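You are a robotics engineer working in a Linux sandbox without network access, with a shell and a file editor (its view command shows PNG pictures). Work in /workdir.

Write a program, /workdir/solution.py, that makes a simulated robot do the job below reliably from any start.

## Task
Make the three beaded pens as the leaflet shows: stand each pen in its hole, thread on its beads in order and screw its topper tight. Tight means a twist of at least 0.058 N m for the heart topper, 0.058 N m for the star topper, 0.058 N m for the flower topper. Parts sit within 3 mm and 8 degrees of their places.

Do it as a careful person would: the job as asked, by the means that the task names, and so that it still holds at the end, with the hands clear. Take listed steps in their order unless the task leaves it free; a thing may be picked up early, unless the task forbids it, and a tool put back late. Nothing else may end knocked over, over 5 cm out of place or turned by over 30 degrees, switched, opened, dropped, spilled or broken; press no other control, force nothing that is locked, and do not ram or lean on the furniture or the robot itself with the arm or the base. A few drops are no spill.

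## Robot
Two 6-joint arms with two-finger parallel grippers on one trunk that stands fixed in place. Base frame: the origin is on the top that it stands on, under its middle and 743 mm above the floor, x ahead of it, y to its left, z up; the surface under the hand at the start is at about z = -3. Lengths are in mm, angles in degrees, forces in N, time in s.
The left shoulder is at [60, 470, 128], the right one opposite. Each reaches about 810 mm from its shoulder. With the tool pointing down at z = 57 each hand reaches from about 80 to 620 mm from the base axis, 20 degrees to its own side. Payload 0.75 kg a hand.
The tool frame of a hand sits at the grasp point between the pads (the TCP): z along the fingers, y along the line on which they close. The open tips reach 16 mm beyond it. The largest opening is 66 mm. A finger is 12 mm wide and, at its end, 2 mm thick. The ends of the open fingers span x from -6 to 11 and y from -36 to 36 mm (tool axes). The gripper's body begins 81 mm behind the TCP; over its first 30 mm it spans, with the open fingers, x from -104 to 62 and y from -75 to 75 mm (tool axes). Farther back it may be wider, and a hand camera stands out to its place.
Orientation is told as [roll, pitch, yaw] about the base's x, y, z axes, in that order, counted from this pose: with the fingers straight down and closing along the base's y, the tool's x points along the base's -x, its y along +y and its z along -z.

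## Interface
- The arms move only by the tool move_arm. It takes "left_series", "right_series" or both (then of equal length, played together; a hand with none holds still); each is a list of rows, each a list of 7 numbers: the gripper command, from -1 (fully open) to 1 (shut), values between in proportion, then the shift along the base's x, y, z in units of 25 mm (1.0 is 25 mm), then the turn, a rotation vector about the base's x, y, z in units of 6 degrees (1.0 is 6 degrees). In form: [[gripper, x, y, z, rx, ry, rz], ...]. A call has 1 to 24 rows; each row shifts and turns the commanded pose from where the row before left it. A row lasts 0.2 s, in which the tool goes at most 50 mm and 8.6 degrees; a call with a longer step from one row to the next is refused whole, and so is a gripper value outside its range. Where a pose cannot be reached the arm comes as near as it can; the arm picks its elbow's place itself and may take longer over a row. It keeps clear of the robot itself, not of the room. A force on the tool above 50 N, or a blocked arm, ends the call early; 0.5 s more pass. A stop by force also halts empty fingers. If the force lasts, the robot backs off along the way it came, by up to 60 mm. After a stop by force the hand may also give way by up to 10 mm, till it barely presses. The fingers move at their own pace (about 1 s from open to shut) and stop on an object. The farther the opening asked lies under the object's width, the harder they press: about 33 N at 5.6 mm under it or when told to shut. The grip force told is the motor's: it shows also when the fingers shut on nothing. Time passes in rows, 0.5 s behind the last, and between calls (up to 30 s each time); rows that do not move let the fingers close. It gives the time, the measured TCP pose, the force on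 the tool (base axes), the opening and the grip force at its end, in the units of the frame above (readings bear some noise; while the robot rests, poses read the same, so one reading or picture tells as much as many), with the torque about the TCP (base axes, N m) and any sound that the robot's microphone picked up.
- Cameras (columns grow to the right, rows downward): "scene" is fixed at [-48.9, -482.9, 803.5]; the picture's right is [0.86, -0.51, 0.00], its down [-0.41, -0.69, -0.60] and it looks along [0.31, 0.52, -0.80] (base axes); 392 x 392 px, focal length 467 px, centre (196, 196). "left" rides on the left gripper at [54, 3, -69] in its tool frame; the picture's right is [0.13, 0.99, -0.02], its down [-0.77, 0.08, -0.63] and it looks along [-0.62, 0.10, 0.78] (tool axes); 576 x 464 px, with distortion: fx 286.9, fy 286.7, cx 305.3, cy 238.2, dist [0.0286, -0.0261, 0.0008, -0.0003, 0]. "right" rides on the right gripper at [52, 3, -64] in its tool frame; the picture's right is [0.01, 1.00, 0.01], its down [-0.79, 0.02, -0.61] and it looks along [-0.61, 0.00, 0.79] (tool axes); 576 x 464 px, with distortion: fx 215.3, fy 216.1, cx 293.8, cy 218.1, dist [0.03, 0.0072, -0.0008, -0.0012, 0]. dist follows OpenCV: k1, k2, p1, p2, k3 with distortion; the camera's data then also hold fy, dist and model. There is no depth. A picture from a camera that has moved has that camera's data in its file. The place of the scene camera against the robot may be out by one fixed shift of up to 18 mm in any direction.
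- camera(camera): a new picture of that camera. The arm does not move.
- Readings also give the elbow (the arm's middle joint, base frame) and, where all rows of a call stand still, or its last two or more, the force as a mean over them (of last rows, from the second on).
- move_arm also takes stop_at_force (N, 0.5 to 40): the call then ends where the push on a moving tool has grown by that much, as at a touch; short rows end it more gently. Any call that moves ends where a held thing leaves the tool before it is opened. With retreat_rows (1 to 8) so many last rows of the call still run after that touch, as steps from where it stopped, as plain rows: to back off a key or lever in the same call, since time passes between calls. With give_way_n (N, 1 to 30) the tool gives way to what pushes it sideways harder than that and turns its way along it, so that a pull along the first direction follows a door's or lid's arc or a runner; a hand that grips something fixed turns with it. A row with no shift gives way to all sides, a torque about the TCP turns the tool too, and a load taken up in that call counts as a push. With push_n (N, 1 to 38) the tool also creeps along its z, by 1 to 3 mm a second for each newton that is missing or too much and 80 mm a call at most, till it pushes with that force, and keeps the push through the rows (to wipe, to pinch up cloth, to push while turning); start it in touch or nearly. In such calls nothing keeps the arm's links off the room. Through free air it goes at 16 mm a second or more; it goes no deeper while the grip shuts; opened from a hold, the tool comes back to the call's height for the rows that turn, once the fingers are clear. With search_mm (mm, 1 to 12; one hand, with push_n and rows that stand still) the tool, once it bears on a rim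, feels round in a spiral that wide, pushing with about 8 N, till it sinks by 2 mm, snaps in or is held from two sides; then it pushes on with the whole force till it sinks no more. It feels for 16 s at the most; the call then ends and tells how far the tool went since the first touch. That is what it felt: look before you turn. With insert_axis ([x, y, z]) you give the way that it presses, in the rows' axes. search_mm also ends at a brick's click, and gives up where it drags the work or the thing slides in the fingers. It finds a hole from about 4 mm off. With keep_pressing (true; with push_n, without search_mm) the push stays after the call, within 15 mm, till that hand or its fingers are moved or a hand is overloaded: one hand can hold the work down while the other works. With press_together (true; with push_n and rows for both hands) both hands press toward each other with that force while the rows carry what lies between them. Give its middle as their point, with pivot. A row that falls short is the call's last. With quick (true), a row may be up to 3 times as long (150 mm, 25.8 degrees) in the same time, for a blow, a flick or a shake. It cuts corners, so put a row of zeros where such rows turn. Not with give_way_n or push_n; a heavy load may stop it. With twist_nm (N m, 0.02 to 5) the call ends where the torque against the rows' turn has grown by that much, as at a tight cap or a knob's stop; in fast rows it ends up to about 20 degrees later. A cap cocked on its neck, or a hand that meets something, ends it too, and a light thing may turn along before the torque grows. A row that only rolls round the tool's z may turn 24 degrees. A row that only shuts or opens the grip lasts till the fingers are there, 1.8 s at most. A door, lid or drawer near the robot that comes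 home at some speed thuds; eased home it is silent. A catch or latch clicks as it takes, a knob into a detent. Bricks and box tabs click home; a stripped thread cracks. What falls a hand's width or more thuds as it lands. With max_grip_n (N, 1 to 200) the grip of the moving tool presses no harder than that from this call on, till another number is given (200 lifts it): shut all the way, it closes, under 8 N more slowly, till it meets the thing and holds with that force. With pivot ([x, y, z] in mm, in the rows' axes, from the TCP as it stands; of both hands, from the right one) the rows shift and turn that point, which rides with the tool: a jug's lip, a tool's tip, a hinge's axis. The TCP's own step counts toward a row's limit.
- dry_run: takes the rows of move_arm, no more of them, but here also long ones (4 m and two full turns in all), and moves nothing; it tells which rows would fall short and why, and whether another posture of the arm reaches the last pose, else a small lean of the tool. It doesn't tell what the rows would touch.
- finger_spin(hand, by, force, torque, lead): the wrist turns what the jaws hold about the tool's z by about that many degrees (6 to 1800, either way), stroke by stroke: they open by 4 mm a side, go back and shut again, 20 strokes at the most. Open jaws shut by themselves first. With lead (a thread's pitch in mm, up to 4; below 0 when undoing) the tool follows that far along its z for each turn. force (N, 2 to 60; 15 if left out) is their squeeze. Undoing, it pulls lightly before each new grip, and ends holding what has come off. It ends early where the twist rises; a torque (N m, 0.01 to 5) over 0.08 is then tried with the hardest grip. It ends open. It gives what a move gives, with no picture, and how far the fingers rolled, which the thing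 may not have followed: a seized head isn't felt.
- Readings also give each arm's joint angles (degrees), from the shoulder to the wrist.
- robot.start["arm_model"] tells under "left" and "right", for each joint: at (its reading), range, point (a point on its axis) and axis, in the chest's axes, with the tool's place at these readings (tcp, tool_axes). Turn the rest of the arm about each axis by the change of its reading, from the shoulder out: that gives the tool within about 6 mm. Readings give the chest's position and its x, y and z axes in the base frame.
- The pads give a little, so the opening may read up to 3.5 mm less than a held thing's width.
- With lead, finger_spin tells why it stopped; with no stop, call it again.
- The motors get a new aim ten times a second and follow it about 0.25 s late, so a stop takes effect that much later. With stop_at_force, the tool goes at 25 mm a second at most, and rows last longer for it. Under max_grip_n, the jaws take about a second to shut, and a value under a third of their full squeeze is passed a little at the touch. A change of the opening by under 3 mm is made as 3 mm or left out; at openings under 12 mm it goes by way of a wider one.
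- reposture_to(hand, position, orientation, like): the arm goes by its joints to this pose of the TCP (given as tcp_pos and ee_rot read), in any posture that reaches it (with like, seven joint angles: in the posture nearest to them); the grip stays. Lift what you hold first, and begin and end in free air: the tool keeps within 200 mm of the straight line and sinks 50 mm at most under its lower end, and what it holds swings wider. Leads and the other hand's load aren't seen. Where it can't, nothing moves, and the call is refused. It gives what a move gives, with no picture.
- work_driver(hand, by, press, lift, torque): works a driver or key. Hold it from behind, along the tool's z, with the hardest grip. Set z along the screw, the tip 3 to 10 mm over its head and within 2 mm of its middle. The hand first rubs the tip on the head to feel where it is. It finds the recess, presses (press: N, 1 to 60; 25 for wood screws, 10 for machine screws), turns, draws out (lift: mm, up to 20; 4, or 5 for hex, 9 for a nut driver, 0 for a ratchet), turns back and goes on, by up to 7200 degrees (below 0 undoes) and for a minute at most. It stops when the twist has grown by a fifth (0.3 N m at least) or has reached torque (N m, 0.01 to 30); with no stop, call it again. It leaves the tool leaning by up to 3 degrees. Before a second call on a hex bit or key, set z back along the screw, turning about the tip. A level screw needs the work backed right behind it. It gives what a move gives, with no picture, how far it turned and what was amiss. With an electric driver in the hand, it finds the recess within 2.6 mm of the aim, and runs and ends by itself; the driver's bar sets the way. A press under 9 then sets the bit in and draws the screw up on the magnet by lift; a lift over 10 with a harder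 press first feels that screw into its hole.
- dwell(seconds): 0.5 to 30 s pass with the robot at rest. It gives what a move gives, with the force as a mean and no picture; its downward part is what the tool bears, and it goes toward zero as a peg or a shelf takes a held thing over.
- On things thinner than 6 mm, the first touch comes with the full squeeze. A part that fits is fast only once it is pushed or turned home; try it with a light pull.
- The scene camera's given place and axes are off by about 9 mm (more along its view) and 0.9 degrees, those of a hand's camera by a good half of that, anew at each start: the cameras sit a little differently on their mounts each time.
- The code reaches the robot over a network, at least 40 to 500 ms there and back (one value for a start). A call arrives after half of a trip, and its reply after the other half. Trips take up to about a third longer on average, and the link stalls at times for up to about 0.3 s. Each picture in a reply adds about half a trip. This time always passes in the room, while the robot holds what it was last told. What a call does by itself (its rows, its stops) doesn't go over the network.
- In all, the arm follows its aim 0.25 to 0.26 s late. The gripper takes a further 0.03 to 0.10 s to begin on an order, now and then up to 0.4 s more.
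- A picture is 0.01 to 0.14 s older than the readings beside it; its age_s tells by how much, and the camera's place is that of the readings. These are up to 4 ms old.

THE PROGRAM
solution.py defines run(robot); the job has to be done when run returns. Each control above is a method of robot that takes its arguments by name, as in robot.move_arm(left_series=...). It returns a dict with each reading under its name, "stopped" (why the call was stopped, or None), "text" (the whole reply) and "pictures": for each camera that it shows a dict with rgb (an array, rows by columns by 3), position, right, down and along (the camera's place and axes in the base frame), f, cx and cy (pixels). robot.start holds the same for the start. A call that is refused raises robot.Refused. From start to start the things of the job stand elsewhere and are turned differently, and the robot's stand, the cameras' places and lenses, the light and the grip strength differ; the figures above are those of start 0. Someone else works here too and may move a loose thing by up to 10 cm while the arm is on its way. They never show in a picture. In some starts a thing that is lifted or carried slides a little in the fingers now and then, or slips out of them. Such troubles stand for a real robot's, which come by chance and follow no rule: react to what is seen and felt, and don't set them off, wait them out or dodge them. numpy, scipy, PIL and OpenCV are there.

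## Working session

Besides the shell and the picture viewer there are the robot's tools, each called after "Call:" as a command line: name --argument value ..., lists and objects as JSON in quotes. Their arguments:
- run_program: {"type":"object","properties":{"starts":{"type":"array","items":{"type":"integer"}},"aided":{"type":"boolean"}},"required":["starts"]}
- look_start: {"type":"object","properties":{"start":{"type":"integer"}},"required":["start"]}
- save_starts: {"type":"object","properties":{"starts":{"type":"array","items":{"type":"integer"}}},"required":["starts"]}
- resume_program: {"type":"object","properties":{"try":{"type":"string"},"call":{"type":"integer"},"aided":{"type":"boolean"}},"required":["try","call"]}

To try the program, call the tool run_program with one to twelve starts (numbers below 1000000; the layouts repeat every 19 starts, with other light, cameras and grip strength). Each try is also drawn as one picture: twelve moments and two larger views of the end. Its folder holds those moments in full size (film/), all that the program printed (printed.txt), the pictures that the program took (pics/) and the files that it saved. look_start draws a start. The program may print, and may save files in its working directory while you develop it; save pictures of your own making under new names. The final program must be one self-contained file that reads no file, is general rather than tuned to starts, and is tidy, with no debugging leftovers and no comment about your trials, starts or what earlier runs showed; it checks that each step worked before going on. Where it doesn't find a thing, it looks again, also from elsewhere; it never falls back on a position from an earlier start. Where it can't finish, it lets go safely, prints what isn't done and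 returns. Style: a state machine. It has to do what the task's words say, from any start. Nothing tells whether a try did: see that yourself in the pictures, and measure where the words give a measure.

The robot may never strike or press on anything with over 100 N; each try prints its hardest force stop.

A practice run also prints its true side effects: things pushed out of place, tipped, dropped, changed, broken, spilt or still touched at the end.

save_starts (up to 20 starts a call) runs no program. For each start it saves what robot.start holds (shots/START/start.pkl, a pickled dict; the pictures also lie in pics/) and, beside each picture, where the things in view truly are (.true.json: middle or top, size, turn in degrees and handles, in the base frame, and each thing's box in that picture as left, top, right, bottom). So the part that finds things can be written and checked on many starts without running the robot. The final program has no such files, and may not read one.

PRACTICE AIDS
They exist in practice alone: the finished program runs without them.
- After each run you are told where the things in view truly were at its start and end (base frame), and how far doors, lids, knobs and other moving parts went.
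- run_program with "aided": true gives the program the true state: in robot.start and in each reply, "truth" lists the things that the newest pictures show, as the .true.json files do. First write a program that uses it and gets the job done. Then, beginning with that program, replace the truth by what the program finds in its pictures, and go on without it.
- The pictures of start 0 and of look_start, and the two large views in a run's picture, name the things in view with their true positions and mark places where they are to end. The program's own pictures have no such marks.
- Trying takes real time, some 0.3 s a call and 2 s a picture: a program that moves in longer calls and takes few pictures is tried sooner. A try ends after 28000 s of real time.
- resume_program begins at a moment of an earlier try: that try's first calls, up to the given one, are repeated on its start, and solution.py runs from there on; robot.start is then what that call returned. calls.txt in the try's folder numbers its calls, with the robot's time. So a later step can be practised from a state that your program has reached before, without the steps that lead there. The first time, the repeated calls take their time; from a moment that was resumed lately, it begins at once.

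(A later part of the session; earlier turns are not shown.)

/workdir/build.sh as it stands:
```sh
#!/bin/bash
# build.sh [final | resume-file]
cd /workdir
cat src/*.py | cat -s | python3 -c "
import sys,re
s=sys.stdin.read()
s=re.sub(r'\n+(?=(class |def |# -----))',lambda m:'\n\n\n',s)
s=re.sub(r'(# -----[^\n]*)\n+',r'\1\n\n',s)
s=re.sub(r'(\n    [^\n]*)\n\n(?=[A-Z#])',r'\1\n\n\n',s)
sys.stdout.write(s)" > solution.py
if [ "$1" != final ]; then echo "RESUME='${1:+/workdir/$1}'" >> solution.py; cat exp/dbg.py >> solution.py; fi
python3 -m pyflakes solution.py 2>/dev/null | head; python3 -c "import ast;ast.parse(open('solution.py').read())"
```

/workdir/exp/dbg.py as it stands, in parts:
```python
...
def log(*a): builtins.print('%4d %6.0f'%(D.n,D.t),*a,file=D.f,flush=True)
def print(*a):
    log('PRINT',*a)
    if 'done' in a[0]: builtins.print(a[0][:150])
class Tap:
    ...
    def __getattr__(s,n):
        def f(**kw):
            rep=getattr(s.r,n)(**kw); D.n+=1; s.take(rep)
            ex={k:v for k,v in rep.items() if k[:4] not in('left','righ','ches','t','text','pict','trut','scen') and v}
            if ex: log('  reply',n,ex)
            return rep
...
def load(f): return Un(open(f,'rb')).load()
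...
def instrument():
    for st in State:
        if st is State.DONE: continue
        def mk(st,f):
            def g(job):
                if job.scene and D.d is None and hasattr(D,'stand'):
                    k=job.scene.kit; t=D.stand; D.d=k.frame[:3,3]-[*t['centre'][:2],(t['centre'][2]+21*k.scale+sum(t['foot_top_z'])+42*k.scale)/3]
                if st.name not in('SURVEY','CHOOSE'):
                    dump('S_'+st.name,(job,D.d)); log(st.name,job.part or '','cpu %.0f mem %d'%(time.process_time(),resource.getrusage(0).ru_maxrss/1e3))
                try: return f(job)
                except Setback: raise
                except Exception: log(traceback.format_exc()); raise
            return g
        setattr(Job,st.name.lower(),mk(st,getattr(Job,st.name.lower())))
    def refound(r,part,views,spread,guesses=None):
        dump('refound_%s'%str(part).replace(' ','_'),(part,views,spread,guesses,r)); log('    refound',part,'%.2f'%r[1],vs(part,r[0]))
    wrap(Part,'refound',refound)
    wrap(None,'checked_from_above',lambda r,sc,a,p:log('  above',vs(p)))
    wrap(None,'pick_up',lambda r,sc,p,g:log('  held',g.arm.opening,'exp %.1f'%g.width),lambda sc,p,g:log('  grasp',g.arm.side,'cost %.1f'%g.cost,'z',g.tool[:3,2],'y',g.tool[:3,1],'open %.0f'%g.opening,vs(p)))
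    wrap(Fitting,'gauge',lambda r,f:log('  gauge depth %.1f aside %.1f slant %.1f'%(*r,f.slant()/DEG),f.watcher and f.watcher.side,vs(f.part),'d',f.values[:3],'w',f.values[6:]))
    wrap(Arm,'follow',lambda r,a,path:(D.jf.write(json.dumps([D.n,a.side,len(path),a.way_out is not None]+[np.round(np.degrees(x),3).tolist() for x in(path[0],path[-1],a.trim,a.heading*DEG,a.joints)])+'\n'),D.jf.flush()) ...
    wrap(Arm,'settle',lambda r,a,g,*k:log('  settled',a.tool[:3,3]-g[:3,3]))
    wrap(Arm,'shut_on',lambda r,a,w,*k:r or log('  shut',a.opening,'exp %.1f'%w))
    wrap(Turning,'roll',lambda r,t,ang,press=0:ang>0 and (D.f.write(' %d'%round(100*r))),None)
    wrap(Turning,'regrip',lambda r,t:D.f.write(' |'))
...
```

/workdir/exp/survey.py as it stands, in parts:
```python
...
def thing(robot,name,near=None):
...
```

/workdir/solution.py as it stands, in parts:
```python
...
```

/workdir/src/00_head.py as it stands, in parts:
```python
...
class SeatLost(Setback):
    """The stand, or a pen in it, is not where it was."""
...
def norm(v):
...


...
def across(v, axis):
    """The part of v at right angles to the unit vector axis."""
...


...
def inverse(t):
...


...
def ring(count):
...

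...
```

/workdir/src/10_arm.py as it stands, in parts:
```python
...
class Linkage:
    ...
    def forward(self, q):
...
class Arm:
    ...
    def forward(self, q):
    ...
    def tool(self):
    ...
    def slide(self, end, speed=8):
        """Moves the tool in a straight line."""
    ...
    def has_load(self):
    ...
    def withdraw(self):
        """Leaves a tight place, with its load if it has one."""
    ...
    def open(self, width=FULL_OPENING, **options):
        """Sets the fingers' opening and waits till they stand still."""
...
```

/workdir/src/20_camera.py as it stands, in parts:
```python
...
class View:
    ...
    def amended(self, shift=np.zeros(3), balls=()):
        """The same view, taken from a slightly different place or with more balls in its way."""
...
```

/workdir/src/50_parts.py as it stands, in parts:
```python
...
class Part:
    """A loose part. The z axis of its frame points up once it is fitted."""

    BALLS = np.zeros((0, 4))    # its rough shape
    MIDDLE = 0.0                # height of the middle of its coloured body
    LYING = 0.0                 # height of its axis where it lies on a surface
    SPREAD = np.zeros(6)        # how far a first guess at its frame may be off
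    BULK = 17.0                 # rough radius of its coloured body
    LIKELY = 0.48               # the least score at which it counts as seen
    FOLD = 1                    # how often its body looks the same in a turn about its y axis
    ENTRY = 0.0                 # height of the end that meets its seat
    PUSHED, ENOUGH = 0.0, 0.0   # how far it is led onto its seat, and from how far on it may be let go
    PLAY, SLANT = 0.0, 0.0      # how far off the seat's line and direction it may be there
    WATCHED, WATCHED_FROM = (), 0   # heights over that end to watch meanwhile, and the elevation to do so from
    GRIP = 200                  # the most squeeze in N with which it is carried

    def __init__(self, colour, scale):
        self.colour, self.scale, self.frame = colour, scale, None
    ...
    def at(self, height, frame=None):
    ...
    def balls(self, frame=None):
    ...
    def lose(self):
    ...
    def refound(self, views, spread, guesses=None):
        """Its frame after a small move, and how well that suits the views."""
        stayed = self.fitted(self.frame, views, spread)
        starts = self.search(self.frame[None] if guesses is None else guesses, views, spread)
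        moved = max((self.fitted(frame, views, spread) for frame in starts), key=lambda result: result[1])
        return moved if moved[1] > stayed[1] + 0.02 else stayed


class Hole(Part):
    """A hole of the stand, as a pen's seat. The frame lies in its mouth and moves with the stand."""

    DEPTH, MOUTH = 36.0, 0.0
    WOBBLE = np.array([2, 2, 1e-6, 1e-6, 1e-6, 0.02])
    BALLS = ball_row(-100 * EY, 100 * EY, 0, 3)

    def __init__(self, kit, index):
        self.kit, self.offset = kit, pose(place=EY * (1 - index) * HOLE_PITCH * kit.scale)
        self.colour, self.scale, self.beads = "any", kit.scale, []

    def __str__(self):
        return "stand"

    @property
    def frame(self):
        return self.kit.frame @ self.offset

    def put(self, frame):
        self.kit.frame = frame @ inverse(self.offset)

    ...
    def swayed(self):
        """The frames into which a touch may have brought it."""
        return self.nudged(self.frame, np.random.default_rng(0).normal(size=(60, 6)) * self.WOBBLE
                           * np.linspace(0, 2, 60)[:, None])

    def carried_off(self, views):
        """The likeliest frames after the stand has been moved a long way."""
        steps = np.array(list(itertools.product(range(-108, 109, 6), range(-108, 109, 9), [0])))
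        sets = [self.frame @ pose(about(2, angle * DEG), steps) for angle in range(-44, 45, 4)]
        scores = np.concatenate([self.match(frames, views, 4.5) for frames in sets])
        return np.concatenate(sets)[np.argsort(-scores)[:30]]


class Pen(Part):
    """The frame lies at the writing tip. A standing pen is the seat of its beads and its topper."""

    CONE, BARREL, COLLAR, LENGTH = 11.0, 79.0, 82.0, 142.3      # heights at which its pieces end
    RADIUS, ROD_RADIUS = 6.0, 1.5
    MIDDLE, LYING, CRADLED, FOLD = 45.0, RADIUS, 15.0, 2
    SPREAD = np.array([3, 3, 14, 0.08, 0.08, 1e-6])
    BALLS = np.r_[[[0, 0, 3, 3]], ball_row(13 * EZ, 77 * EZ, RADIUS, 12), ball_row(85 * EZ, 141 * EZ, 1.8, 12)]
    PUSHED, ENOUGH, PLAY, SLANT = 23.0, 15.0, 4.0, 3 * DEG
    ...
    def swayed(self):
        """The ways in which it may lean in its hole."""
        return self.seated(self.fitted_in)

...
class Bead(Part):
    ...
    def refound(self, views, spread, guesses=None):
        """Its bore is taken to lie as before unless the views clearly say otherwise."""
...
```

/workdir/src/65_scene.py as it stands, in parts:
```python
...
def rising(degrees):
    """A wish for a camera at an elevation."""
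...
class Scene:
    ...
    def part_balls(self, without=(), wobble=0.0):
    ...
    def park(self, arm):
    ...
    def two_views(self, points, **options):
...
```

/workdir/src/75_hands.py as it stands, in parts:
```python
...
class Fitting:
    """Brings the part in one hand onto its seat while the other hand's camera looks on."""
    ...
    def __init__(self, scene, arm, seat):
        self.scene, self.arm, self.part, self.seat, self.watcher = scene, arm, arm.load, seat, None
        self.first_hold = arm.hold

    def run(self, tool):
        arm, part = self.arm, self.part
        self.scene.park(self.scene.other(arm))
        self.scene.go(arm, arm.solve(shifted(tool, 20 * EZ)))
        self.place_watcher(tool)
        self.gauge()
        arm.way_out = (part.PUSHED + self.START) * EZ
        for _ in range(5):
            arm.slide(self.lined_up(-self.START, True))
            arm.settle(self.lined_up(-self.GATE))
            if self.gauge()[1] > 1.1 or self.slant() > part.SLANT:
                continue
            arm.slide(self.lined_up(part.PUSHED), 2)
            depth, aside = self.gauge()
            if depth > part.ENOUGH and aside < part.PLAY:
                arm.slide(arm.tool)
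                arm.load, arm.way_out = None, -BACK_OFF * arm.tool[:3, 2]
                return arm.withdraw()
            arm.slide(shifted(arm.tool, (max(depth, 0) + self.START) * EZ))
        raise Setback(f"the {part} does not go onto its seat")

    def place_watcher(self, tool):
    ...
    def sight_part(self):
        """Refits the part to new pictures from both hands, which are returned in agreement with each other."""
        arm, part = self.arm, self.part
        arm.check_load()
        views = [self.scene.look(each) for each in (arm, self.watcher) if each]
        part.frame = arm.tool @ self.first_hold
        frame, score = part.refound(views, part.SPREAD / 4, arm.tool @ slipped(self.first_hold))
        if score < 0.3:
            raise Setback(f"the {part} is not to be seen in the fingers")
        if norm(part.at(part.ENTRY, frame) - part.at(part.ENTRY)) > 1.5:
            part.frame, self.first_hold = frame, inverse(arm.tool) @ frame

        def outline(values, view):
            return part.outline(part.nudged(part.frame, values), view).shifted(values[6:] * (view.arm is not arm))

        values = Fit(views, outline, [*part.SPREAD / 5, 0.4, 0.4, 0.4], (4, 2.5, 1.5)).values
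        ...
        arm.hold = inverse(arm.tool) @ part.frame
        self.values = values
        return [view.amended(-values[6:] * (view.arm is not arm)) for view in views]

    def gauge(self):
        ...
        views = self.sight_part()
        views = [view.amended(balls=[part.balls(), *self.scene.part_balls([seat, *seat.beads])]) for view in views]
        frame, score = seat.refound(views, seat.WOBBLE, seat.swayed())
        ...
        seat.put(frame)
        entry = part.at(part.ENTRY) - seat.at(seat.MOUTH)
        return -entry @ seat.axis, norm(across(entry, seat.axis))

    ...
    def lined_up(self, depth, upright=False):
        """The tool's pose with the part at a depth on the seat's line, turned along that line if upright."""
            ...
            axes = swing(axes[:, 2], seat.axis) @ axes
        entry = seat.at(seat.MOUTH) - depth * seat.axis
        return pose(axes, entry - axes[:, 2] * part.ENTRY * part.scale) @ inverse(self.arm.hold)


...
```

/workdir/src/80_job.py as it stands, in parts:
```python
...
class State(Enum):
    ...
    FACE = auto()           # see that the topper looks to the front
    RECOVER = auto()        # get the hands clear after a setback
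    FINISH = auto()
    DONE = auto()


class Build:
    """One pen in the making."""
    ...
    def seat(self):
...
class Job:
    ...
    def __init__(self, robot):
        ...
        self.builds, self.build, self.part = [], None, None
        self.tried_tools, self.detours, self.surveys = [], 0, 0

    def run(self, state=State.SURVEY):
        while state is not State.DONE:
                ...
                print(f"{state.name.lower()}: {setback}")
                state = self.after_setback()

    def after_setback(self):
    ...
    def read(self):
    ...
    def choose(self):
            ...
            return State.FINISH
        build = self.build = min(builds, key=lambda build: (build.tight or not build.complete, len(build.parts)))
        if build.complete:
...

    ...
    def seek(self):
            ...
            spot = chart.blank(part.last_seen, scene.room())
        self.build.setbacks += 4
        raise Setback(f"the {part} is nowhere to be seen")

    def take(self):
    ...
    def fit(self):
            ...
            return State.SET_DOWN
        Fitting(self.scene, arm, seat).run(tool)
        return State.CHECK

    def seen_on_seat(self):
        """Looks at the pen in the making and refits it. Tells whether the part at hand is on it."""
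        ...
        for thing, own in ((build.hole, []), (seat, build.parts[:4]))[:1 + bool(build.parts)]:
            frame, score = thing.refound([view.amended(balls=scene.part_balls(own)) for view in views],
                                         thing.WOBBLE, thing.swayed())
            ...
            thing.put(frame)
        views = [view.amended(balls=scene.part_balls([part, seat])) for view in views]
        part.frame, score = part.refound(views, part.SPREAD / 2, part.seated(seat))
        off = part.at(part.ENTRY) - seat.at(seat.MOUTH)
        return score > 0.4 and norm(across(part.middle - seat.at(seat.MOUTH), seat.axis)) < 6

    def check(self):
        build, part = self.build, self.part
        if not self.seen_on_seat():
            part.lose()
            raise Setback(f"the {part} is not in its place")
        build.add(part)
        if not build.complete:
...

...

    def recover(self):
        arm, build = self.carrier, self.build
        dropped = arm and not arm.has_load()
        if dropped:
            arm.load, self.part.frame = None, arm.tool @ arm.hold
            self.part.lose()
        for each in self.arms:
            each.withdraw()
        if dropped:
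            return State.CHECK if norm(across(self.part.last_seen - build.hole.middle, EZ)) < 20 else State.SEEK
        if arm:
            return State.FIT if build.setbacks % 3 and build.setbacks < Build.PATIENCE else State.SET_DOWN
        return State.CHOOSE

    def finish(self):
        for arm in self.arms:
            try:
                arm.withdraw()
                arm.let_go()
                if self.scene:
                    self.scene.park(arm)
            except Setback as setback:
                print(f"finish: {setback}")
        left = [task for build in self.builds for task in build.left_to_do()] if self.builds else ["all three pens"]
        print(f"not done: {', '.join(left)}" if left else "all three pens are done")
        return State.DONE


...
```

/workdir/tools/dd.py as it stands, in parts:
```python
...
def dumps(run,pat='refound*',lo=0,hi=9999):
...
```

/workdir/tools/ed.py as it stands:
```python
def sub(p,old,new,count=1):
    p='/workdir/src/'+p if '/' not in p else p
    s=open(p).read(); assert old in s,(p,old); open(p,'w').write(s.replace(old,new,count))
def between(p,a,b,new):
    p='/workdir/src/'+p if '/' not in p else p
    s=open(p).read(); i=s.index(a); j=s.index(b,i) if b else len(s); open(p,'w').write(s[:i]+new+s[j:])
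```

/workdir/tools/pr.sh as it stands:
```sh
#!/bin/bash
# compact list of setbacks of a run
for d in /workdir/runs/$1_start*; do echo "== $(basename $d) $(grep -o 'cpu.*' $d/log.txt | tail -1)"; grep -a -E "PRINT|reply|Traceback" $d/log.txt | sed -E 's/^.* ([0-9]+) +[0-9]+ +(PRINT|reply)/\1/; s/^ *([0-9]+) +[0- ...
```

```bash
cd /workdir && python3 - <<'E'
exec(open('tools/ed.py').read())
sub('50_parts.py','''    LIKELY = 0.48               # the least score at which it counts as seen
''','''    LIKELY, STAYED = 0.48, 0.35     # the least scores at which it counts as found, and as still in its place
''')
sub('50_parts.py','    DEPTH, MOUTH = 36.0, 0.0\n','    DEPTH, MOUTH, STAYED = 36.0, 0.0, 0.54\n')
sub('50_parts.py','''        return moved if moved[1] > stayed[1] + 0.02 else stayed
''','''        return moved if moved[1] > stayed[1] + 0.02 else stayed


class Seat(Part):
    """Something on which other parts are fitted."""

    MOUTH = 0.0             # height at which they meet it
    WOBBLE = np.zeros(6)    # how far it moves at a touch

    def put(self, frame):
        """Sets its frame, and the frames of what goes with it."""
        raise NotImplementedError

    def swayed(self):
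        """The frames into which a touch may have brought it."""
        raise NotImplementedError

    def track(self, views, guesses=None):
        frame, score = self.refound(views, self.WOBBLE, self.swayed() if guesses is None else guesses)
        if score < self.STAYED:
            raise SeatLost(f"the {self} is not where it was")
        self.put(frame)
''')
sub('50_parts.py','class Hole(Part)','class Hole(Seat)')
sub('50_parts.py','class Pen(Part)','class Pen(Seat)')
sub('50_parts.py','''        """The frames into which a touch may have brought it."""
        return self.nudged''','''        return self.nudged''')
sub('50_parts.py','''        """The ways in which it may lean in its hole."""
''','')
sub('50_parts.py','range(-108, 109, 6), range(-108, 109, 9)','range(-110, 111, 5), range(-112, 113, 7)')
sub('50_parts.py','range(-44, 45, 4)','range(-45, 46, 3)')
between('75_hands.py','        views = [view.amended(balls=[part.balls(), *self','        entry = part.at(part.ENTRY) -','''        seat.track([view.amended(balls=[part.balls(), *self.scene.part_balls([seat, *seat.beads])]) for view in views])
''')
sub('75_hands.py','        if score < 0.3:\n','        if score < part.STAYED:\n')
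between('80_job.py','            frame, score = thing.refound(','        views = [view.amended(balls=scene.part_balls([part, seat]))','''            thing.track([view.amended(balls=scene.part_balls(own)) for view in views])
''')
sub('80_job.py','''        off = part.at(part.ENTRY) - seat.at(seat.MOUTH)
        return score > 0.4 and''','''        return score > part.STAYED + 0.1 and''')
# aim bias after failed pushes
sub('75_hands.py','        self.first_hold = arm.hold\n','        self.first_hold, self.bias = arm.hold, np.zeros(3)\n')
sub('75_hands.py','''        for _ in range(5):
            arm.slide(self.lined_up(-self.START, True))''','''        biases = itertools.cycle(np.r_[[np.zeros(3)], 1.2 * ring(3)])
        for _ in range(7):
            arm.slide(self.lined_up(-self.START, True))''')
sub('75_hands.py','''(max(depth, 0) + self.START) * EZ))
''','''(max(depth, 0) + self.START) * EZ))
            self.bias = next(biases)
''')
sub('75_hands.py','entry = part.at(part.ENTRY) - seat.at(seat.MOUTH)','entry = part.at(part.ENTRY) - seat.at(seat.MOUTH) - self.bias')
sub('75_hands.py','entry = seat.at(seat.MOUTH) - depth * seat.axis','entry = seat.at(seat.MOUTH) + self.bias - depth * seat.axis')
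sub('75_hands.py','        self.values = values\n','')
sub('exp/dbg.py',",'d',f.values[:3],'w',f.values[6:]","")
sub('80_job.py','''    RECOVER = auto()        # get the hands clear after a setback
''','''    RECOVER = auto()        # get the hands clear after a setback
    REVIEW = auto()         # find the stand anew
''')
sub('80_job.py','''                state = self.after_setback()
''','''                self.stand_in_doubt = isinstance(setback, SeatLost) and state is not State.REVIEW
                state = self.after_setback()
''')
sub('80_job.py','''        self.tried_tools, self.detours, self.surveys = [], 0, 0
''','''        self.tried_tools, self.detours, self.surveys = [], 0, 0
        self.unchecked = self.stand_in_doubt = False
''')
between('80_job.py','    def recover(self)','    def finish(self)','''    def recover(self):
        arm, build, part = self.carrier, self.build, self.part
        if arm and not arm.has_load():
            arm.load, part.frame = None, arm.tool @ arm.hold
            part.lose()
            self.unchecked = norm(across(part.last_seen - build.hole.middle, EZ)) < 20
        for arm in sorted(self.arms, key=lambda arm: -arm.tool[2, 3]):
            arm.withdraw()
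        if self.stand_in_doubt:
            return State.REVIEW
        if self.carrier:
            return State.FIT if build.setbacks % 3 and build.setbacks < Build.PATIENCE else State.SET_DOWN
        return State.CHECK if self.unchecked and build.setbacks < Build.PATIENCE else State.CHOOSE

    def review(self):
        scene, stand = self.scene, self.builds[1].hole
        fitted, before = [part for build in self.builds for part in build.parts], stand.frame
        if self.carrier:
            scene.park(self.carrier)
        views = scene.two_views(stand.middle + 100 * ring(6), wish=rising(60), distances=(290, 250, 340), without=fitted)
        stand.track(views, stand.carried_off(views))
        for part in fitted:
            part.frame = stand.frame @ inverse(before) @ part.frame
        self.stand_in_doubt = False
        return State.RECOVER

''')
sub('80_job.py','''        Fitting(self.scene, arm, seat).run(tool)
        return State.CHECK''','''        Fitting(self.scene, arm, seat).run(tool)
        self.unchecked, arm.load, arm.way_out = True, None, -BACK_OFF * arm.tool[:3, 2]
        arm.withdraw()
        return State.CHECK''')
sub('75_hands.py','''                arm.slide(arm.tool)
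                arm.load, arm.way_out = None, -BACK_OFF * arm.tool[:3, 2]
                return arm.withdraw()
''','''                return arm.slide(arm.tool)
''')
sub('80_job.py','''        build = self.build = min(builds''','''        self.unchecked = False
        build = self.build = min(builds''')
# debug: record pictures of the check from above too
E
./build.sh && grep -n "def run" solution.py
```

```text
2216:    def run(self, tool):
2456:    def run(self, state=State.SURVEY):
2719:def run(robot):
2815:def run(robot):
```

```bash
cd /workdir && python3 - <<'E'
exec(open('tools/ed.py').read())
sub('80_job.py','''        if not self.seen_on_seat():
            part.lose()
''','''        if not self.seen_on_seat():
            part.lose()
            self.unchecked = False
''')
sub('80_job.py','''        self.build.setbacks += 4
''','''        self.build.setbacks += 4
        self.unchecked = True
''')
E
./build.sh
```

```text
(no output)
```

Call:
run_program --starts '[6,7,8,9,10,11]' --aided true

```text
start 6: the program ran to its end; ended at 2021 s after 1051 calls; force stops 0; side effects: none; picture: runs/024_start6/film.png
truly, at the start (base frame, mm): pink pen middle [300.0, 229.0, 18.0], turned -88.0 degrees; white bead middle [184.0, -141.0, 1.0], turned -29.0 degrees; red bead middle [398.0, -255.0, 13.0], turned 42.0 degrees; pink bead middle [318.0, -158.0, 13.0], turned -174.0 degrees; teal pen middle [298.0, 283.0, 18.0], turned -88.0 degrees; blue bead middle [166.0, -210.0, 1.0], turned -15.0 degrees; white bead middle [358.0, -202.0, 13.0], turned -154.0 degrees; teal bead middle [178.0, -78.0, 1.0], turned -21.0 degrees; purple pen middle [302.0, 176.0, 18.0], turned -88.0 degrees; yellow bead middle [462.0, -58.0, 1.0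], turned 80.0 degrees; purple bead middle [206.0, -40.0, 1.0], turned 9.0 degrees; white bead middle [204.0, -248.0, 1.0], turned 159.0 degrees; heart topper middle [282.0, -93.0, 10.0], turned -91.0 degrees; star topper middle [168.0, 132.0, -2.0], turned 141.0 degrees; flower topper middle [120.0, 7.0, -2.0], turned -45.0 degrees; pen stand middle [333.0, 22.0, 26.0], turned -88.0 degrees
truly, at the end (base frame, mm): pink pen middle [341.0, 91.0, 82.0], turned -20.0 degrees; white bead middle [342.0, 90.0, 103.0], turned -145.0 degrees; red bead middle [342.0, 91.0, 121.0], turned 105.0 degrees; pink bead middle [342.0, 91.0, 139.0], turned -18.0 degrees; teal pen middle [337.0, 22.0, 82.0], turned 22.0 degrees; blue bead middle [336.0, 22.0, 103.0], turned -178.0 degrees; white bead middle [336.0, 22.0, 121.0], turned 93.0 degrees; teal bead middle [335.0, 22.0, 139.0], turned -110.0 degrees; purple pen middle [335.0, -45.0, 82.0], turned -163.0 degrees; yellow bead middle [335.0, -44.0, 103.0], turned 98.0 degrees; purple bead middle [335.0, -44.0, 121.0], turned -1.0 degrees; white bead middle [334.0, -43.0, 139.0], turned 104.0 degrees; heart topper middle [342.0, 91.0, 165.0], turned 88.0 degrees; star topper middle [335.0, 21.0, 166.0], turned 88.0 degrees; flower topper middle [335.0, -42.0, 166.0], turned -91.0 degrees; blue towel middle [426.0, -463.0, 17.0], its own corners [[341.0, -414.0, -5.0], [411.0, -556.0, -5.0], [363.0, -551.0, 30.0], [530.0, -333.0, -5.0]], 25% lying open
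all three pens are done

start 7: the program ran to its end; ended at 1834 s after 952 calls; force stops 0; side effects: none; picture: runs/024_start7/film.png
truly, at the start (base frame, mm): pink pen middle [237.0, 187.0, 25.0], turned -85.0 degrees; white bead middle [229.0, -146.0, 20.0], turned 63.0 degrees; red bead middle [421.0, -311.0, 8.0], turned -8.0 degrees; pink bead middle [114.0, -144.0, 8.0], turned -68.0 degrees; teal pen middle [233.0, 240.0, 25.0], turned -85.0 degrees; blue bead middle [174.0, -253.0, 8.0], turned -159.0 degrees; white bead middle [446.0, -142.0, 9.0], turned -144.0 degrees; teal bead middle [299.0, -350.0, 8.0], turned -19.0 degrees; purple pen middle [242.0, 133.0, 25.0], turned -85.0 degrees; yellow bead middle [382.0, -178.0, 20.0], turned -97.0 degrees; purple bead middle [280.0, -309.0, 20.0], turned -100.0 degrees; white bead middle [141.0, -190.0, 8.0], turned 89.0 degrees; heart topper middle [164.0, -67.0, 12.0], turned -103.0 degrees; star topper middle [212.0, 35.0, 17.0], turned 177.0 degrees; flower topper middle [199.0, -34.0, 30.0], turned 14.0 degrees; pen stand middle [281.0, -18.0, 33.0], turned -85.0 degrees
truly, at the end (base frame, mm): pink pen middle [278.0, 48.0, 89.0], turned 145.0 degrees; white bead middle [278.0, 47.0, 109.0], turned 77.0 degrees; red bead middle [279.0, 47.0, 127.0], turned 122.0 degrees; pink bead middle [279.0, 46.0, 145.0], turned 71.0 degrees; teal pen middle [283.0, -21.0, 89.0], turned 172.0 degrees; blue bead middle [282.0, -21.0, 109.0], turned -50.0 degrees; white bead middle [282.0, -21.0, 127.0], turned -63.0 degrees; teal bead middle [282.0, -22.0, 145.0], turned 52.0 degrees; purple pen middle [288.0, -89.0, 89.0], turned 84.0 degrees; yellow bead middle [288.0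, -90.0, 109.0], turned -111.0 degrees; purple bead middle [288.0, -90.0, 127.0], turned -132.0 degrees; white bead middle [287.0, -91.0, 145.0], turned 19.0 degrees; heart topper middle [279.0, 46.0, 171.0], turned 95.0 degrees; star topper middle [282.0, -23.0, 172.0], turned -84.0 degrees; flower topper middle [287.0, -92.0, 172.0], turned 96.0 degrees; blue towel middle [399.0, -497.0, 24.0], its own corners [[312.0, -452.0, 2.0], [389.0, -590.0, 2.0], [341.0, -588.0, 37.0], [496.0, -362.0, 2.0]], 25% lying open
all three pens are done

start 8: the program ran to its end; ended at 2396 s after 1083 calls; force stops 0; side effects: none; picture: runs/024_start8/film.png
truly, at the start (base frame, mm): pink pen middle [295.0, 208.0, 22.0], turned -89.0 degrees; white bead middle [145.0, -68.0, 4.0], turned -57.0 degrees; red bead middle [460.0, -308.0, 5.0], turned -120.0 degrees; pink bead middle [188.0, -211.0, 4.0], turned 1.0 degrees; teal pen middle [295.0, 265.0, 22.0], turned -89.0 degrees; blue bead middle [218.0, -257.0, 17.0], turned 28.0 degrees; white bead middle [460.0, -5.0, 4.0], turned 156.0 degrees; teal bead middle [327.0, -272.0, 17.0], turned 137.0 degrees; purple pen middle [296.0, 150.0, 22.0], turned -89.0 degrees; yellow bead middle [415.0, -196.0, 17.0], turned -89.0 degrees; purple bead middle [194.0, -127.0, 4.0], turned 0.0 degrees; white bead middle [188.0, -46.0, 4.0], turned -109.0 degrees; heart topper middle [265.0, -220.0, 14.0], turned -169.0 degrees; star topper middle [105.0, 67.0, 1.0], turned 28.0 degrees; flower topper middle [252.0, -123.0, 14.0], turned 139.0 degrees; pen stand middle [326.0, -14.0, 30.0], turned -89.0 degrees
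truly, at the end (base frame, mm): pink pen middle [324.0, 58.0, 91.0], turned 57.0 degrees; white bead middle [145.0, -68.0, 4.0], turned -57.0 degrees; red bead middle [323.0, 58.0, 131.0], turned 48.0 degrees; pink bead middle [322.0, 58.0, 151.0], turned 179.0 degrees; teal pen middle [327.0, -18.0, 91.0], turned 125.0 degrees; blue bead middle [327.0, -18.0, 112.0], turned -66.0 degrees; white bead middle [323.0, 58.0, 112.0], turned 79.0 degrees; teal bead middle [328.0, -20.0, 151.0], turned 31.0 degrees; purple pen middle [326.0, -90.0, 91.0], turned -128.0 degrees; yellow bead middle [325.0, -90.0, 112.0], turned -47.0 degrees; purple bead middle [324.0, -91.0, 132.0], turned 53.0 degrees; white bead middle [328.0, -19.0, 131.0], turned -174.0 degrees; heart topper middle [321.0, 58.0, 178.0], turned -89.0 degrees; star topper middle [329.0, -21.0, 180.0], turned 89.0 degrees; flower topper middle [250.0, -125.0, 14.0], turned 139.0 degrees; teal t-shirt middle [401.0, 496.0, 30.0], its own corners (two of the hem, then the upper outer ends) [[320.0, 500.0, -4.0], [396.0, 519.0, -4.0], [418.0, 398.0, -5.0], [339.0, 569.0, -3.0]], the middle of its top edge [493.0, 444.0, -4.0], 17% lying open
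not done: fit the white bead, fit the flower topper, tighten the flower topper, turn the flower topper to the front

start 9: the program ran to its end; ended at 1476 s after 658 calls; force stops 3, the hardest at 69 N; side effects: pens leaflet on the floor; pens board was pushed out of place; picture: runs/024_start9/film.png
truly, at the start (base frame, mm): pink pen middle [284.0, 238.0, 18.0], turned -89.0 degrees; white bead middle [152.0, -26.0, 1.0], turned -115.0 degrees; red bead middle [429.0, -258.0, 13.0], turned -42.0 degrees; pink bead middle [326.0, -279.0, 1.0], turned -129.0 degrees; teal pen middle [283.0, 292.0, 18.0], turned -89.0 degrees; blue bead middle [287.0, -191.0, 13.0], turned 129.0 degrees; white bead middle [427.0, -109.0, 13.0], turned 137.0 degrees; teal bead middle [190.0, -212.0, 1.0], turned -12.0 degrees; purple pen middle [286.0, 184.0, 18.0], turned -89.0 degrees; yellow bead middle [422.0, 116.0, 13.0], turned -14.0 degrees; purple bead middle [242.0, -32.0, 14.0], turned -96.0 degrees; white bead middle [164.0, -107.0, 1.0], turned 83.0 degrees; heart topper middle [234.0, -77.0, 10.0], turned -77.0 degrees; star topper middle [140.0, 95.0, -2.0], turned 19.0 degrees; flower topper middle [106.0, 5.0, -2.0], turned -19.0 degrees; pen stand middle [317.0, 29.0, 25.0], turned -89.0 degrees
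truly, at the end (base frame, mm): pink pen middle [582.0, 96.0, 70.0], turned 117.0 degrees; white bead middle [583.0, 96.0, 91.0], turned -66.0 degrees; red bead middle [461.0, -280.0, 1.0], turned 34.0 degrees; pink bead middle [-14.0, -185.0, 1.0], turned -138.0 degrees; teal pen middle [600.0, 30.0, 70.0], turned -63.0 degrees; blue bead middle [601.0, 30.0, 91.0], turned -142.0 degrees; white bead middle [410.0, -105.0, 1.0], turned 100.0 degrees; teal bead middle [20.0, -147.0, 1.0], turned -15.0 degrees; purple pen middle [619.0, -38.0, 70.0], turned 139.0 degrees; yellow bead middle [620.0, -39.0, 91.0], turned -91.0 degrees; purple bead middle [113.0, -155.0, 35.0], turned -79.0 degrees; heart topper middle [503.0, -101.0, -2.0], turned -102.0 degrees; star topper middle [110.0, 126.0, -2.0], turned 24.0 degrees; flower topper middle [106.0, 5.0, -2.0], turned -19.0 degrees; blue towel middle [408.0, -456.0, 15.0], its own corners [[324.0, -408.0, -5.0], [394.0, -549.0, -5.0], [347.0, -544.0, 28.0], [512.0, -327.0, -5.0]], 24% lying open; teal t-shirt middle [383.0, 541.0, 27.0], its own corners (two of the hem, then the upper outer ends) [[302.0, 543.0, -7.0], [377.0, 564.0, -7.0], [402.0, 443.0, -7.0], [320.0, 612.0, -6.0]], the middle of its top edge [476.0, 490.0, -7.0], 17% lying open
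not done: fit the red bead, fit the pink bead, fit the heart topper, tighten the heart topper, turn the heart topper to the front, fit the white bead,

start 10: the program ran to its end; ended at 2936 s after 1398 calls; force stops 0; side effects: none; picture: runs/024_start10/film.png
truly, at the start (base frame, mm): pink pen middle [330.0, 246.0, 22.0], turned -92.0 degrees; white bead middle [240.0, -238.0, 17.0], turned 31.0 degrees; pink bead middle [219.0, 3.0, 4.0], turned -84.0 degrees; teal pen middle [331.0, 300.0, 22.0], turned -92.0 degrees; blue bead middle [202.0, -101.0, 4.0], turned -137.0 degrees; white bead middle [441.0, 82.0, 17.0], turned -117.0 degrees; teal bead middle [347.0, -206.0, 17.0], turned -178.0 degrees; purple pen middle [328.0, 192.0, 22.0], turned -92.0 degrees; yellow bead middle [451.0, -89.0, 17.0], turned -116.0 degrees; purple bead middle [203.0, -162.0, 4.0], turned 164.0 degrees; white bead middle [321.0, -149.0, 17.0], turned -97.0 degrees; heart topper middle [342.0, -108.0, 14.0], turned -124.0 degrees; star topper middle [167.0, 134.0, 1.0], turned 77.0 degrees; flower topper middle [130.0, 41.0, 1.0], turned 61.0 degrees; pen stand middle [351.0, 34.0, 29.0], turned -92.0 degrees; pen kit board middle [351.0, 34.0, 8.0], turned -92.0 degrees
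truly, at the end (base frame, mm): pink pen middle [353.0, 110.0, 86.0], turned -101.0 degrees; white bead middle [352.0, -32.0, 144.0], turned -151.0 degrees; red bead middle [354.0, 111.0, 125.0], turned -68.0 degrees; pink bead middle [354.0, 111.0, 144.0], turned 61.0 degrees; teal pen middle [352.0, 39.0, 86.0], turned 78.0 degrees; blue bead middle [352.0, 38.0, 107.0], turned -148.0 degrees; white bead middle [354.0, 111.0, 107.0], turned -4.0 degrees; teal bead middle [354.0, 38.0, 144.0], turned 104.0 degrees; purple pen middle [350.0, -31.0, 86.0], turned 100.0 degrees; yellow bead middle [351.0, -31.0, 107.0], turned 102.0 degrees; purple bead middle [352.0, -31.0, 125.0], turned -1.0 degrees; white bead middle [353.0, 38.0, 125.0], turned -87.0 degrees; heart topper middle [355.0, 112.0, 170.0], turned -93.0 degrees; star topper middle [354.0, 37.0, 171.0], turned 89.0 degrees; flower topper middle [353.0, -32.0, 171.0], turned -92.0 degrees; blue towel middle [417.0, -455.0, 20.0], its own corners [[335.0, -401.0, -2.0], [397.0, -547.0, -2.0], [349.0, -539.0, 33.0], [528.0, -331.0, -2.0]], 25% lying open
all three pens are done

start 11: the program ran to its end; ended at 2258 s after 1135 calls; force stops 0; side effects: none; picture: runs/024_start11/film.png
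truly, at the start (base frame, mm): pink pen middle [317.0, 186.0, 20.0], turned -88.0 degrees; white bead middle [299.0, -200.0, 15.0], turned 3.0 degrees; red bead middle [448.0, -249.0, 15.0], turned -75.0 degrees; pink bead middle [201.0, -193.0, 3.0], turned 106.0 degrees; purple pen middle [318.0, 132.0, 20.0], turned -89.0 degrees; blue bead middle [197.0, -109.0, 3.0], turned 164.0 degrees; white bead middle [474.0, -16.0, 3.0], turned -68.0 degrees; purple bead middle [349.0, -343.0, 3.0], turned -77.0 degrees; teal pen middle [316.0, 237.0, 20.0], turned -89.0 degrees; yellow bead middle [420.0, -42.0, 15.0], turned -172.0 degrees; teal bead middle [225.0, -229.0, 3.0], turned 4.0 degrees; white bead middle [339.0, -260.0, 15.0], turned -141.0 degrees; heart topper middle [268.0, -120.0, 12.0], turned 57.0 degrees; star topper middle [95.0, 73.0, 0.0], turned 72.0 degrees; flower topper middle [273.0, -60.0, 12.0], turned -94.0 degrees; pen stand middle [349.0, -16.0, 27.0], turned -89.0 degrees
truly, at the end (base frame, mm): pink pen middle [348.0, 58.0, 82.0], turned -120.0 degrees; white bead middle [351.0, -8.0, 119.0], turned 43.0 degrees; red bead middle [348.0, 59.0, 119.0], turned 31.0 degrees; pink bead middle [348.0, 60.0, 137.0], turned 48.0 degrees; purple pen middle [351.0, -9.0, 82.0], turned -178.0 degrees; blue bead middle [351.0, -9.0, 102.0], turned -142.0 degrees; white bead middle [348.0, 59.0, 102.0], turned -68.0 degrees; purple bead middle [350.0, -7.0, 137.0], turned 9.0 degrees; teal pen middle [354.0, -78.0, 82.0], turned -103.0 degrees; yellow bead middle [353.0, -79.0, 102.0], turned -132.0 degrees; teal bead middle [353.0, -79.0, 119.0], turned -3.0 degrees; white bead middle [352.0, -79.0, 137.0], turned -92.0 degrees; heart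 topper middle [348.0, 61.0, 162.0], turned 91.0 degrees; star topper middle [350.0, -7.0, 163.0], turned -86.0 degrees; flower topper middle [351.0, -79.0, 163.0], turned -84.0 degrees; blue towel middle [440.0, -501.0, 19.0], its own corners [[356.0, -451.0, -3.0], [425.0, -594.0, -3.0], [377.0, -589.0, 32.0], [544.0, -371.0, -3.0]], 25% lying open
all three pens are done
```

```bash
cd /workdir; sed -i 's/^def print(\*a):$/def print(*a):\n    D.f.write("\\n"*("tight" in a[0]))/' exp/dbg.py; ./tools/pr.sh 024 130
```

```text
== 024_start10 cpu 118 mem 319
200 fit: stand is not where it was
523 fit: red bead has turned in fingers x2
622 fit: red bead does not go onto its seat x2
625 set_down: there is no place to set red bead down
722 locate: red bead is no longer where it was
151053 flower topper is tight at 0.11 N m
211189 star topper is tight at 0.10 N m
1206 take: heart topper is no longer where it was
181374 heart topper is tight at 0.11 N m
1398 all three pens are done
== 024_start11 cpu 89 mem 329
298 take: fingers do not get down to white bead
585 take: fingers do not get down to pink bead
767 flower topper is tight at 0.11 N m
854 tighten: fingers do not get down round star topper
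958 star topper is tight at 0.12 N m
161111 heart topper is tight at 0.12 N m
1135 all three pens are done
== 024_start6 cpu 89 mem 328
680 flower topper is tight at 0.11 N m
830 star topper is tight at 0.11 N m
848 take: heart topper is no longer where it was
211027 heart topper is tight at 0.13 N m
1051 all three pens are done
== 024_start7 cpu 91 mem 337
495 locate: pink bead is no longer where it was
663 flower topper is tight at 0.18 N m
803 star topper is tight at 0.11 N m
927 heart topper is tight at 0.10 N m
952 all three pens are done
== 024_start8 cpu 177 mem 331
440 locate: white bead is no longer where it was x3
584 seek: white bead is nowhere to be seen x2
590 check: white bead is not in its place
901 star topper is tight at 0.11 N m
171064 heart topper is tight at 0.13 N m
1083 not done: fit white bead, fit flower topper, tighten flower topper, turn flower topper to front
== 024_start9 cpu 226 mem 698
222 locate: blue bead is no longer where it was
315 move_arm {'stopped': 'stopped in row 7 (right hand): force on tool passed its limit at 50 N (the readings are from after stop)
315 fit: robot stopped: stopped in row 7 (right hand): force on tool passed its limit at 50 N (the readings are from after stop);
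316 move_arm {'heard': 'thud, thud', 'stops so far': '1, hardest at 50 N'}
317 move_arm {'stops so far': '1, hardest at 50 N'} x9
318 reposture_to {'stops so far': '1, hardest at 50 N'} x2
322 fit: purple pen is not where it was x2
328 review: stand is not where it was x11
332 move_arm {'stopped': 'stopped in row 12 (right hand): force on tool passed its limit at 52 N (the readings are from after stop
332 set_down: robot stopped: stopped in row 12 (right hand): force on tool passed its limit at 52 N (the readings are from after s
333 move_arm {'stops so far': '2, hardest at 52 N'} x12
336 reposture_to {'stops so far': '2, hardest at 52 N'} x2
351 move_arm {'stopped': 'stopped in row 1 (right hand): force on tool passed its limit at 69 N (the readings are from after stop)
351 set_down: robot stopped: stopped in row 1 (right hand): force on tool passed its limit at 69 N (the readings are from after st
352 move_arm {'stops so far': '3, hardest at 69 N'} x180
353 reposture_to {'stops so far': '3, hardest at 69 N'} x2
357 locate: purple bead is no longer where it was
418 seek: purple bead is nowhere to be seen
422 locate: white bead is no longer where it was x2
534 seek: white bead is nowhere to be seen
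539 check: stand is not where it was x4
572 locate: red bead is no longer where it was
597 fit: pink pen is not where it was x5
605 set_down: there is no place to set red bead down x5
658 move_arm {'heard': 'thud', 'stops so far': '3, hardest at 69 N'}
658 not done: fit red bead, fit pink bead, fit heart topper, tighten heart topper, turn heart topper to front, fit white bead, fit
```

View /workdir/runs/024_start9/film.png

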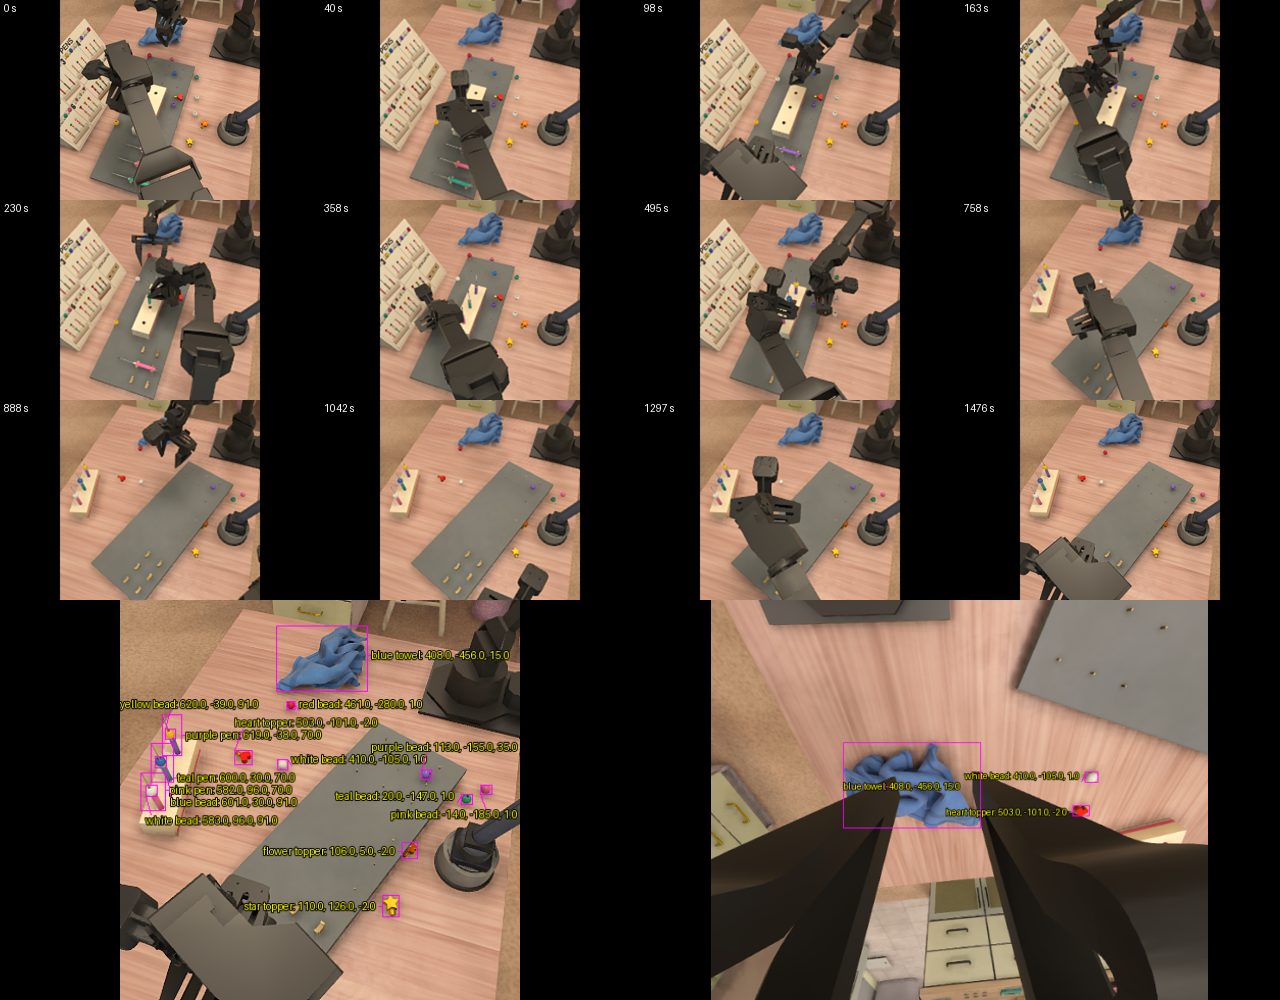

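```bash
cd /workdir && sed -i "s/'scen') and v/'scen') and k!='stops so far' and v/" exp/dbg.py; awk '$1>=296 && $1<=318' runs/024_start9/log.txt | cut -c1-330; grep -E "^\[(30[89]|31[0-7])," runs/024_start9/joints.txt | cut -c1-260; sed -n 309,318p runs/024_start9/calls.txt; cat > tmp/r2.py <<'E'
exec(open('/workdir/tools/dd.py').read())
np.set_printoptions(precision=0)
def mv(a,corners,speed=38):
    c=[a.joints,*corners]; print(np.degrees(c))
    for p,q in zip(c,c[1:]): print(a.forward(np.linspace(p,q,6))[:,:3,3].round().tolist())
    raise SystemExit
Arm.move=mv
job,d=load(dumps('024_start9','S_FIT',300,315)[0]); job.fit()
E
python3 tmp/r2.py
```

```text
 299    553     refound stand 0.86 
 299    553     refound pink pen 0.83 [314.9  96.6  80. ] tilt 1 | err [ 0.3 -0.9  0.3] tilt 1
 299    553     refound white bead 0.82 [314.8  96.8 100.7] tilt 1 | err [-0.7  0.3 -0. ] tilt 1
 299    553 LOCATE purple bead cpu 41 mem 273
 305    570     refound purple bead 0.88 [239.3 -33.7  12.8] tilt 0 | err [-0.3 -0.2  0.1] tilt 4
 305    570 TAKE purple bead cpu 41 mem 273
 305    570   grasp right cost 0.2 z [ 0.2  0.3 -0.9] y [-0.9  0.5 -0. ] open 35 [239.3 -33.7  12.8] tilt 0 | err [-0.3 -0.2  0.1] tilt 4
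 310    585   above [239.3 -33.9  12.8] tilt 0 | err [-0.3 -0.4  0.1] tilt 4
 311    588   settled [0.  0.1 1. ]
 314    592   held 19.2 exp 19.4
 314    592 FIT purple bead cpu 42 mem 273
 315    594   reply move_arm {'stopped': 'stopped in row 7 (right hand): the force on the tool passed its limit at 50 N (the readings are from after the stop); the commanded pose is now the measured one', 'stops so far': '1, the hardest at 50 N', 'stopped in row 7 (right hand)': 'the force on the tool passed its limit at 50 N (t
 315    594 PRINT fit: the robot stopped: stopped in row 7 (right hand): the force on the tool passed its limit at 50 N (the readings are from after the stop); the commanded pose is now the measured one
 315    594 RECOVER purple bead cpu 42 mem 273
 316    595   reply move_arm {'heard': 'thud, thud', 'stops so far': '1, the hardest at 50 N'}
 316    595 FIT purple bead cpu 42 mem 273
 317    600   reply move_arm {'stops so far': '1, the hardest at 50 N'}
 318    601   reply reposture_to {'stops so far': '1, the hardest at 50 N'}
[309, "right", 38, false, [75.176, 37.504, 64.642, -8.163, 87.02, 136.052], [68.766, 16.492, 103.882, -4.062, 39.182, 11.319], [0.0, 0.0, 0.0, 0.0, 0.0, 0.0], [-0.351, 1.0, 1.0, -1.0, -1.0, 1.0], [68.718, 16.593, 103.64, -4.105, 39.429, 11.381]]
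[311, "right", 13, true, [68.718, 16.593, 103.64, -4.105, 39.429, 11.381], [68.797, 20.372, 106.366, -4.754, 32.839, 12.194], [0.0, 0.0, 0.0, 0.0, 0.0, 0.0], [0.635, 1.0, 1.0, -1.0, -1.0, 1.0], [68.794, 20.316, 106.197, -4.699, 33.167, 12.171]]
[314, "right", 9, false, [68.827, 20.351, 106.497, -4.833, 32.422, 12.688], [68.777, 16.42, 104.083, -4.111, 38.744, 11.768], [0.0, 0.0, 0.0, 0.0, 0.0, 0.0], [0.017, -1.0, -1.0, 1.0, 1.0, -1.0], [68.662, 18.276, 104.3, -4.521, 38.551, 11.963]]
[317, "right", 24, false, [68.673, 17.334, 88.208, -2.685, 63.14, 11.024], [58.677, 13.637, 81.79, 1.158, 63.627, -1.39], [0.0, 0.0, 0.0, 0.0, 0.0, 0.0], [-0.591, 1.0, 1.0, 1.0, -1.0, -1.0], [57.939, 13.445, 80.879, 1.161, 62.853, -1.862]]
309 584.6 s move_arm
310 584.6 s camera
311 587.6 s move_arm
312 588.8 s move_arm
313 589.8 s move_arm
314 591.9 s move_arm
315 593.8 s move_arm
316 594.7 s move_arm
317 599.9 s move_arm
318 600.7 s reposture_to
[[ 69.  18. 104.  -5.  39.  12.]
 [ 68.   9.  82.  -3.  70.   9.]
 [ 59.  13.  76.   1.  69.  -1.]
 [ 59.  14.  82.   1.  64.  -1.]]
[[239.0, -38.0, 44.0], [242.0, -32.0, 78.0], [244.0, -29.0, 113.0], [244.0, -28.0, 149.0], [242.0, -32.0, 185.0], [239.0, -38.0, 222.0]]
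[[239.0, -38.0, 222.0], [254.0, -38.0, 222.0], [269.0, -38.0, 222.0], [284.0, -39.0, 222.0], [299.0, -41.0, 222.0], [314.0, -43.0, 222.0]]
[[314.0, -43.0, 222.0], [315.0, -43.0, 216.0], [315.0, -43.0, 210.0], [315.0, -43.0, 204.0], [315.0, -43.0, 198.0], [314.0, -43.0, 192.0]]
```

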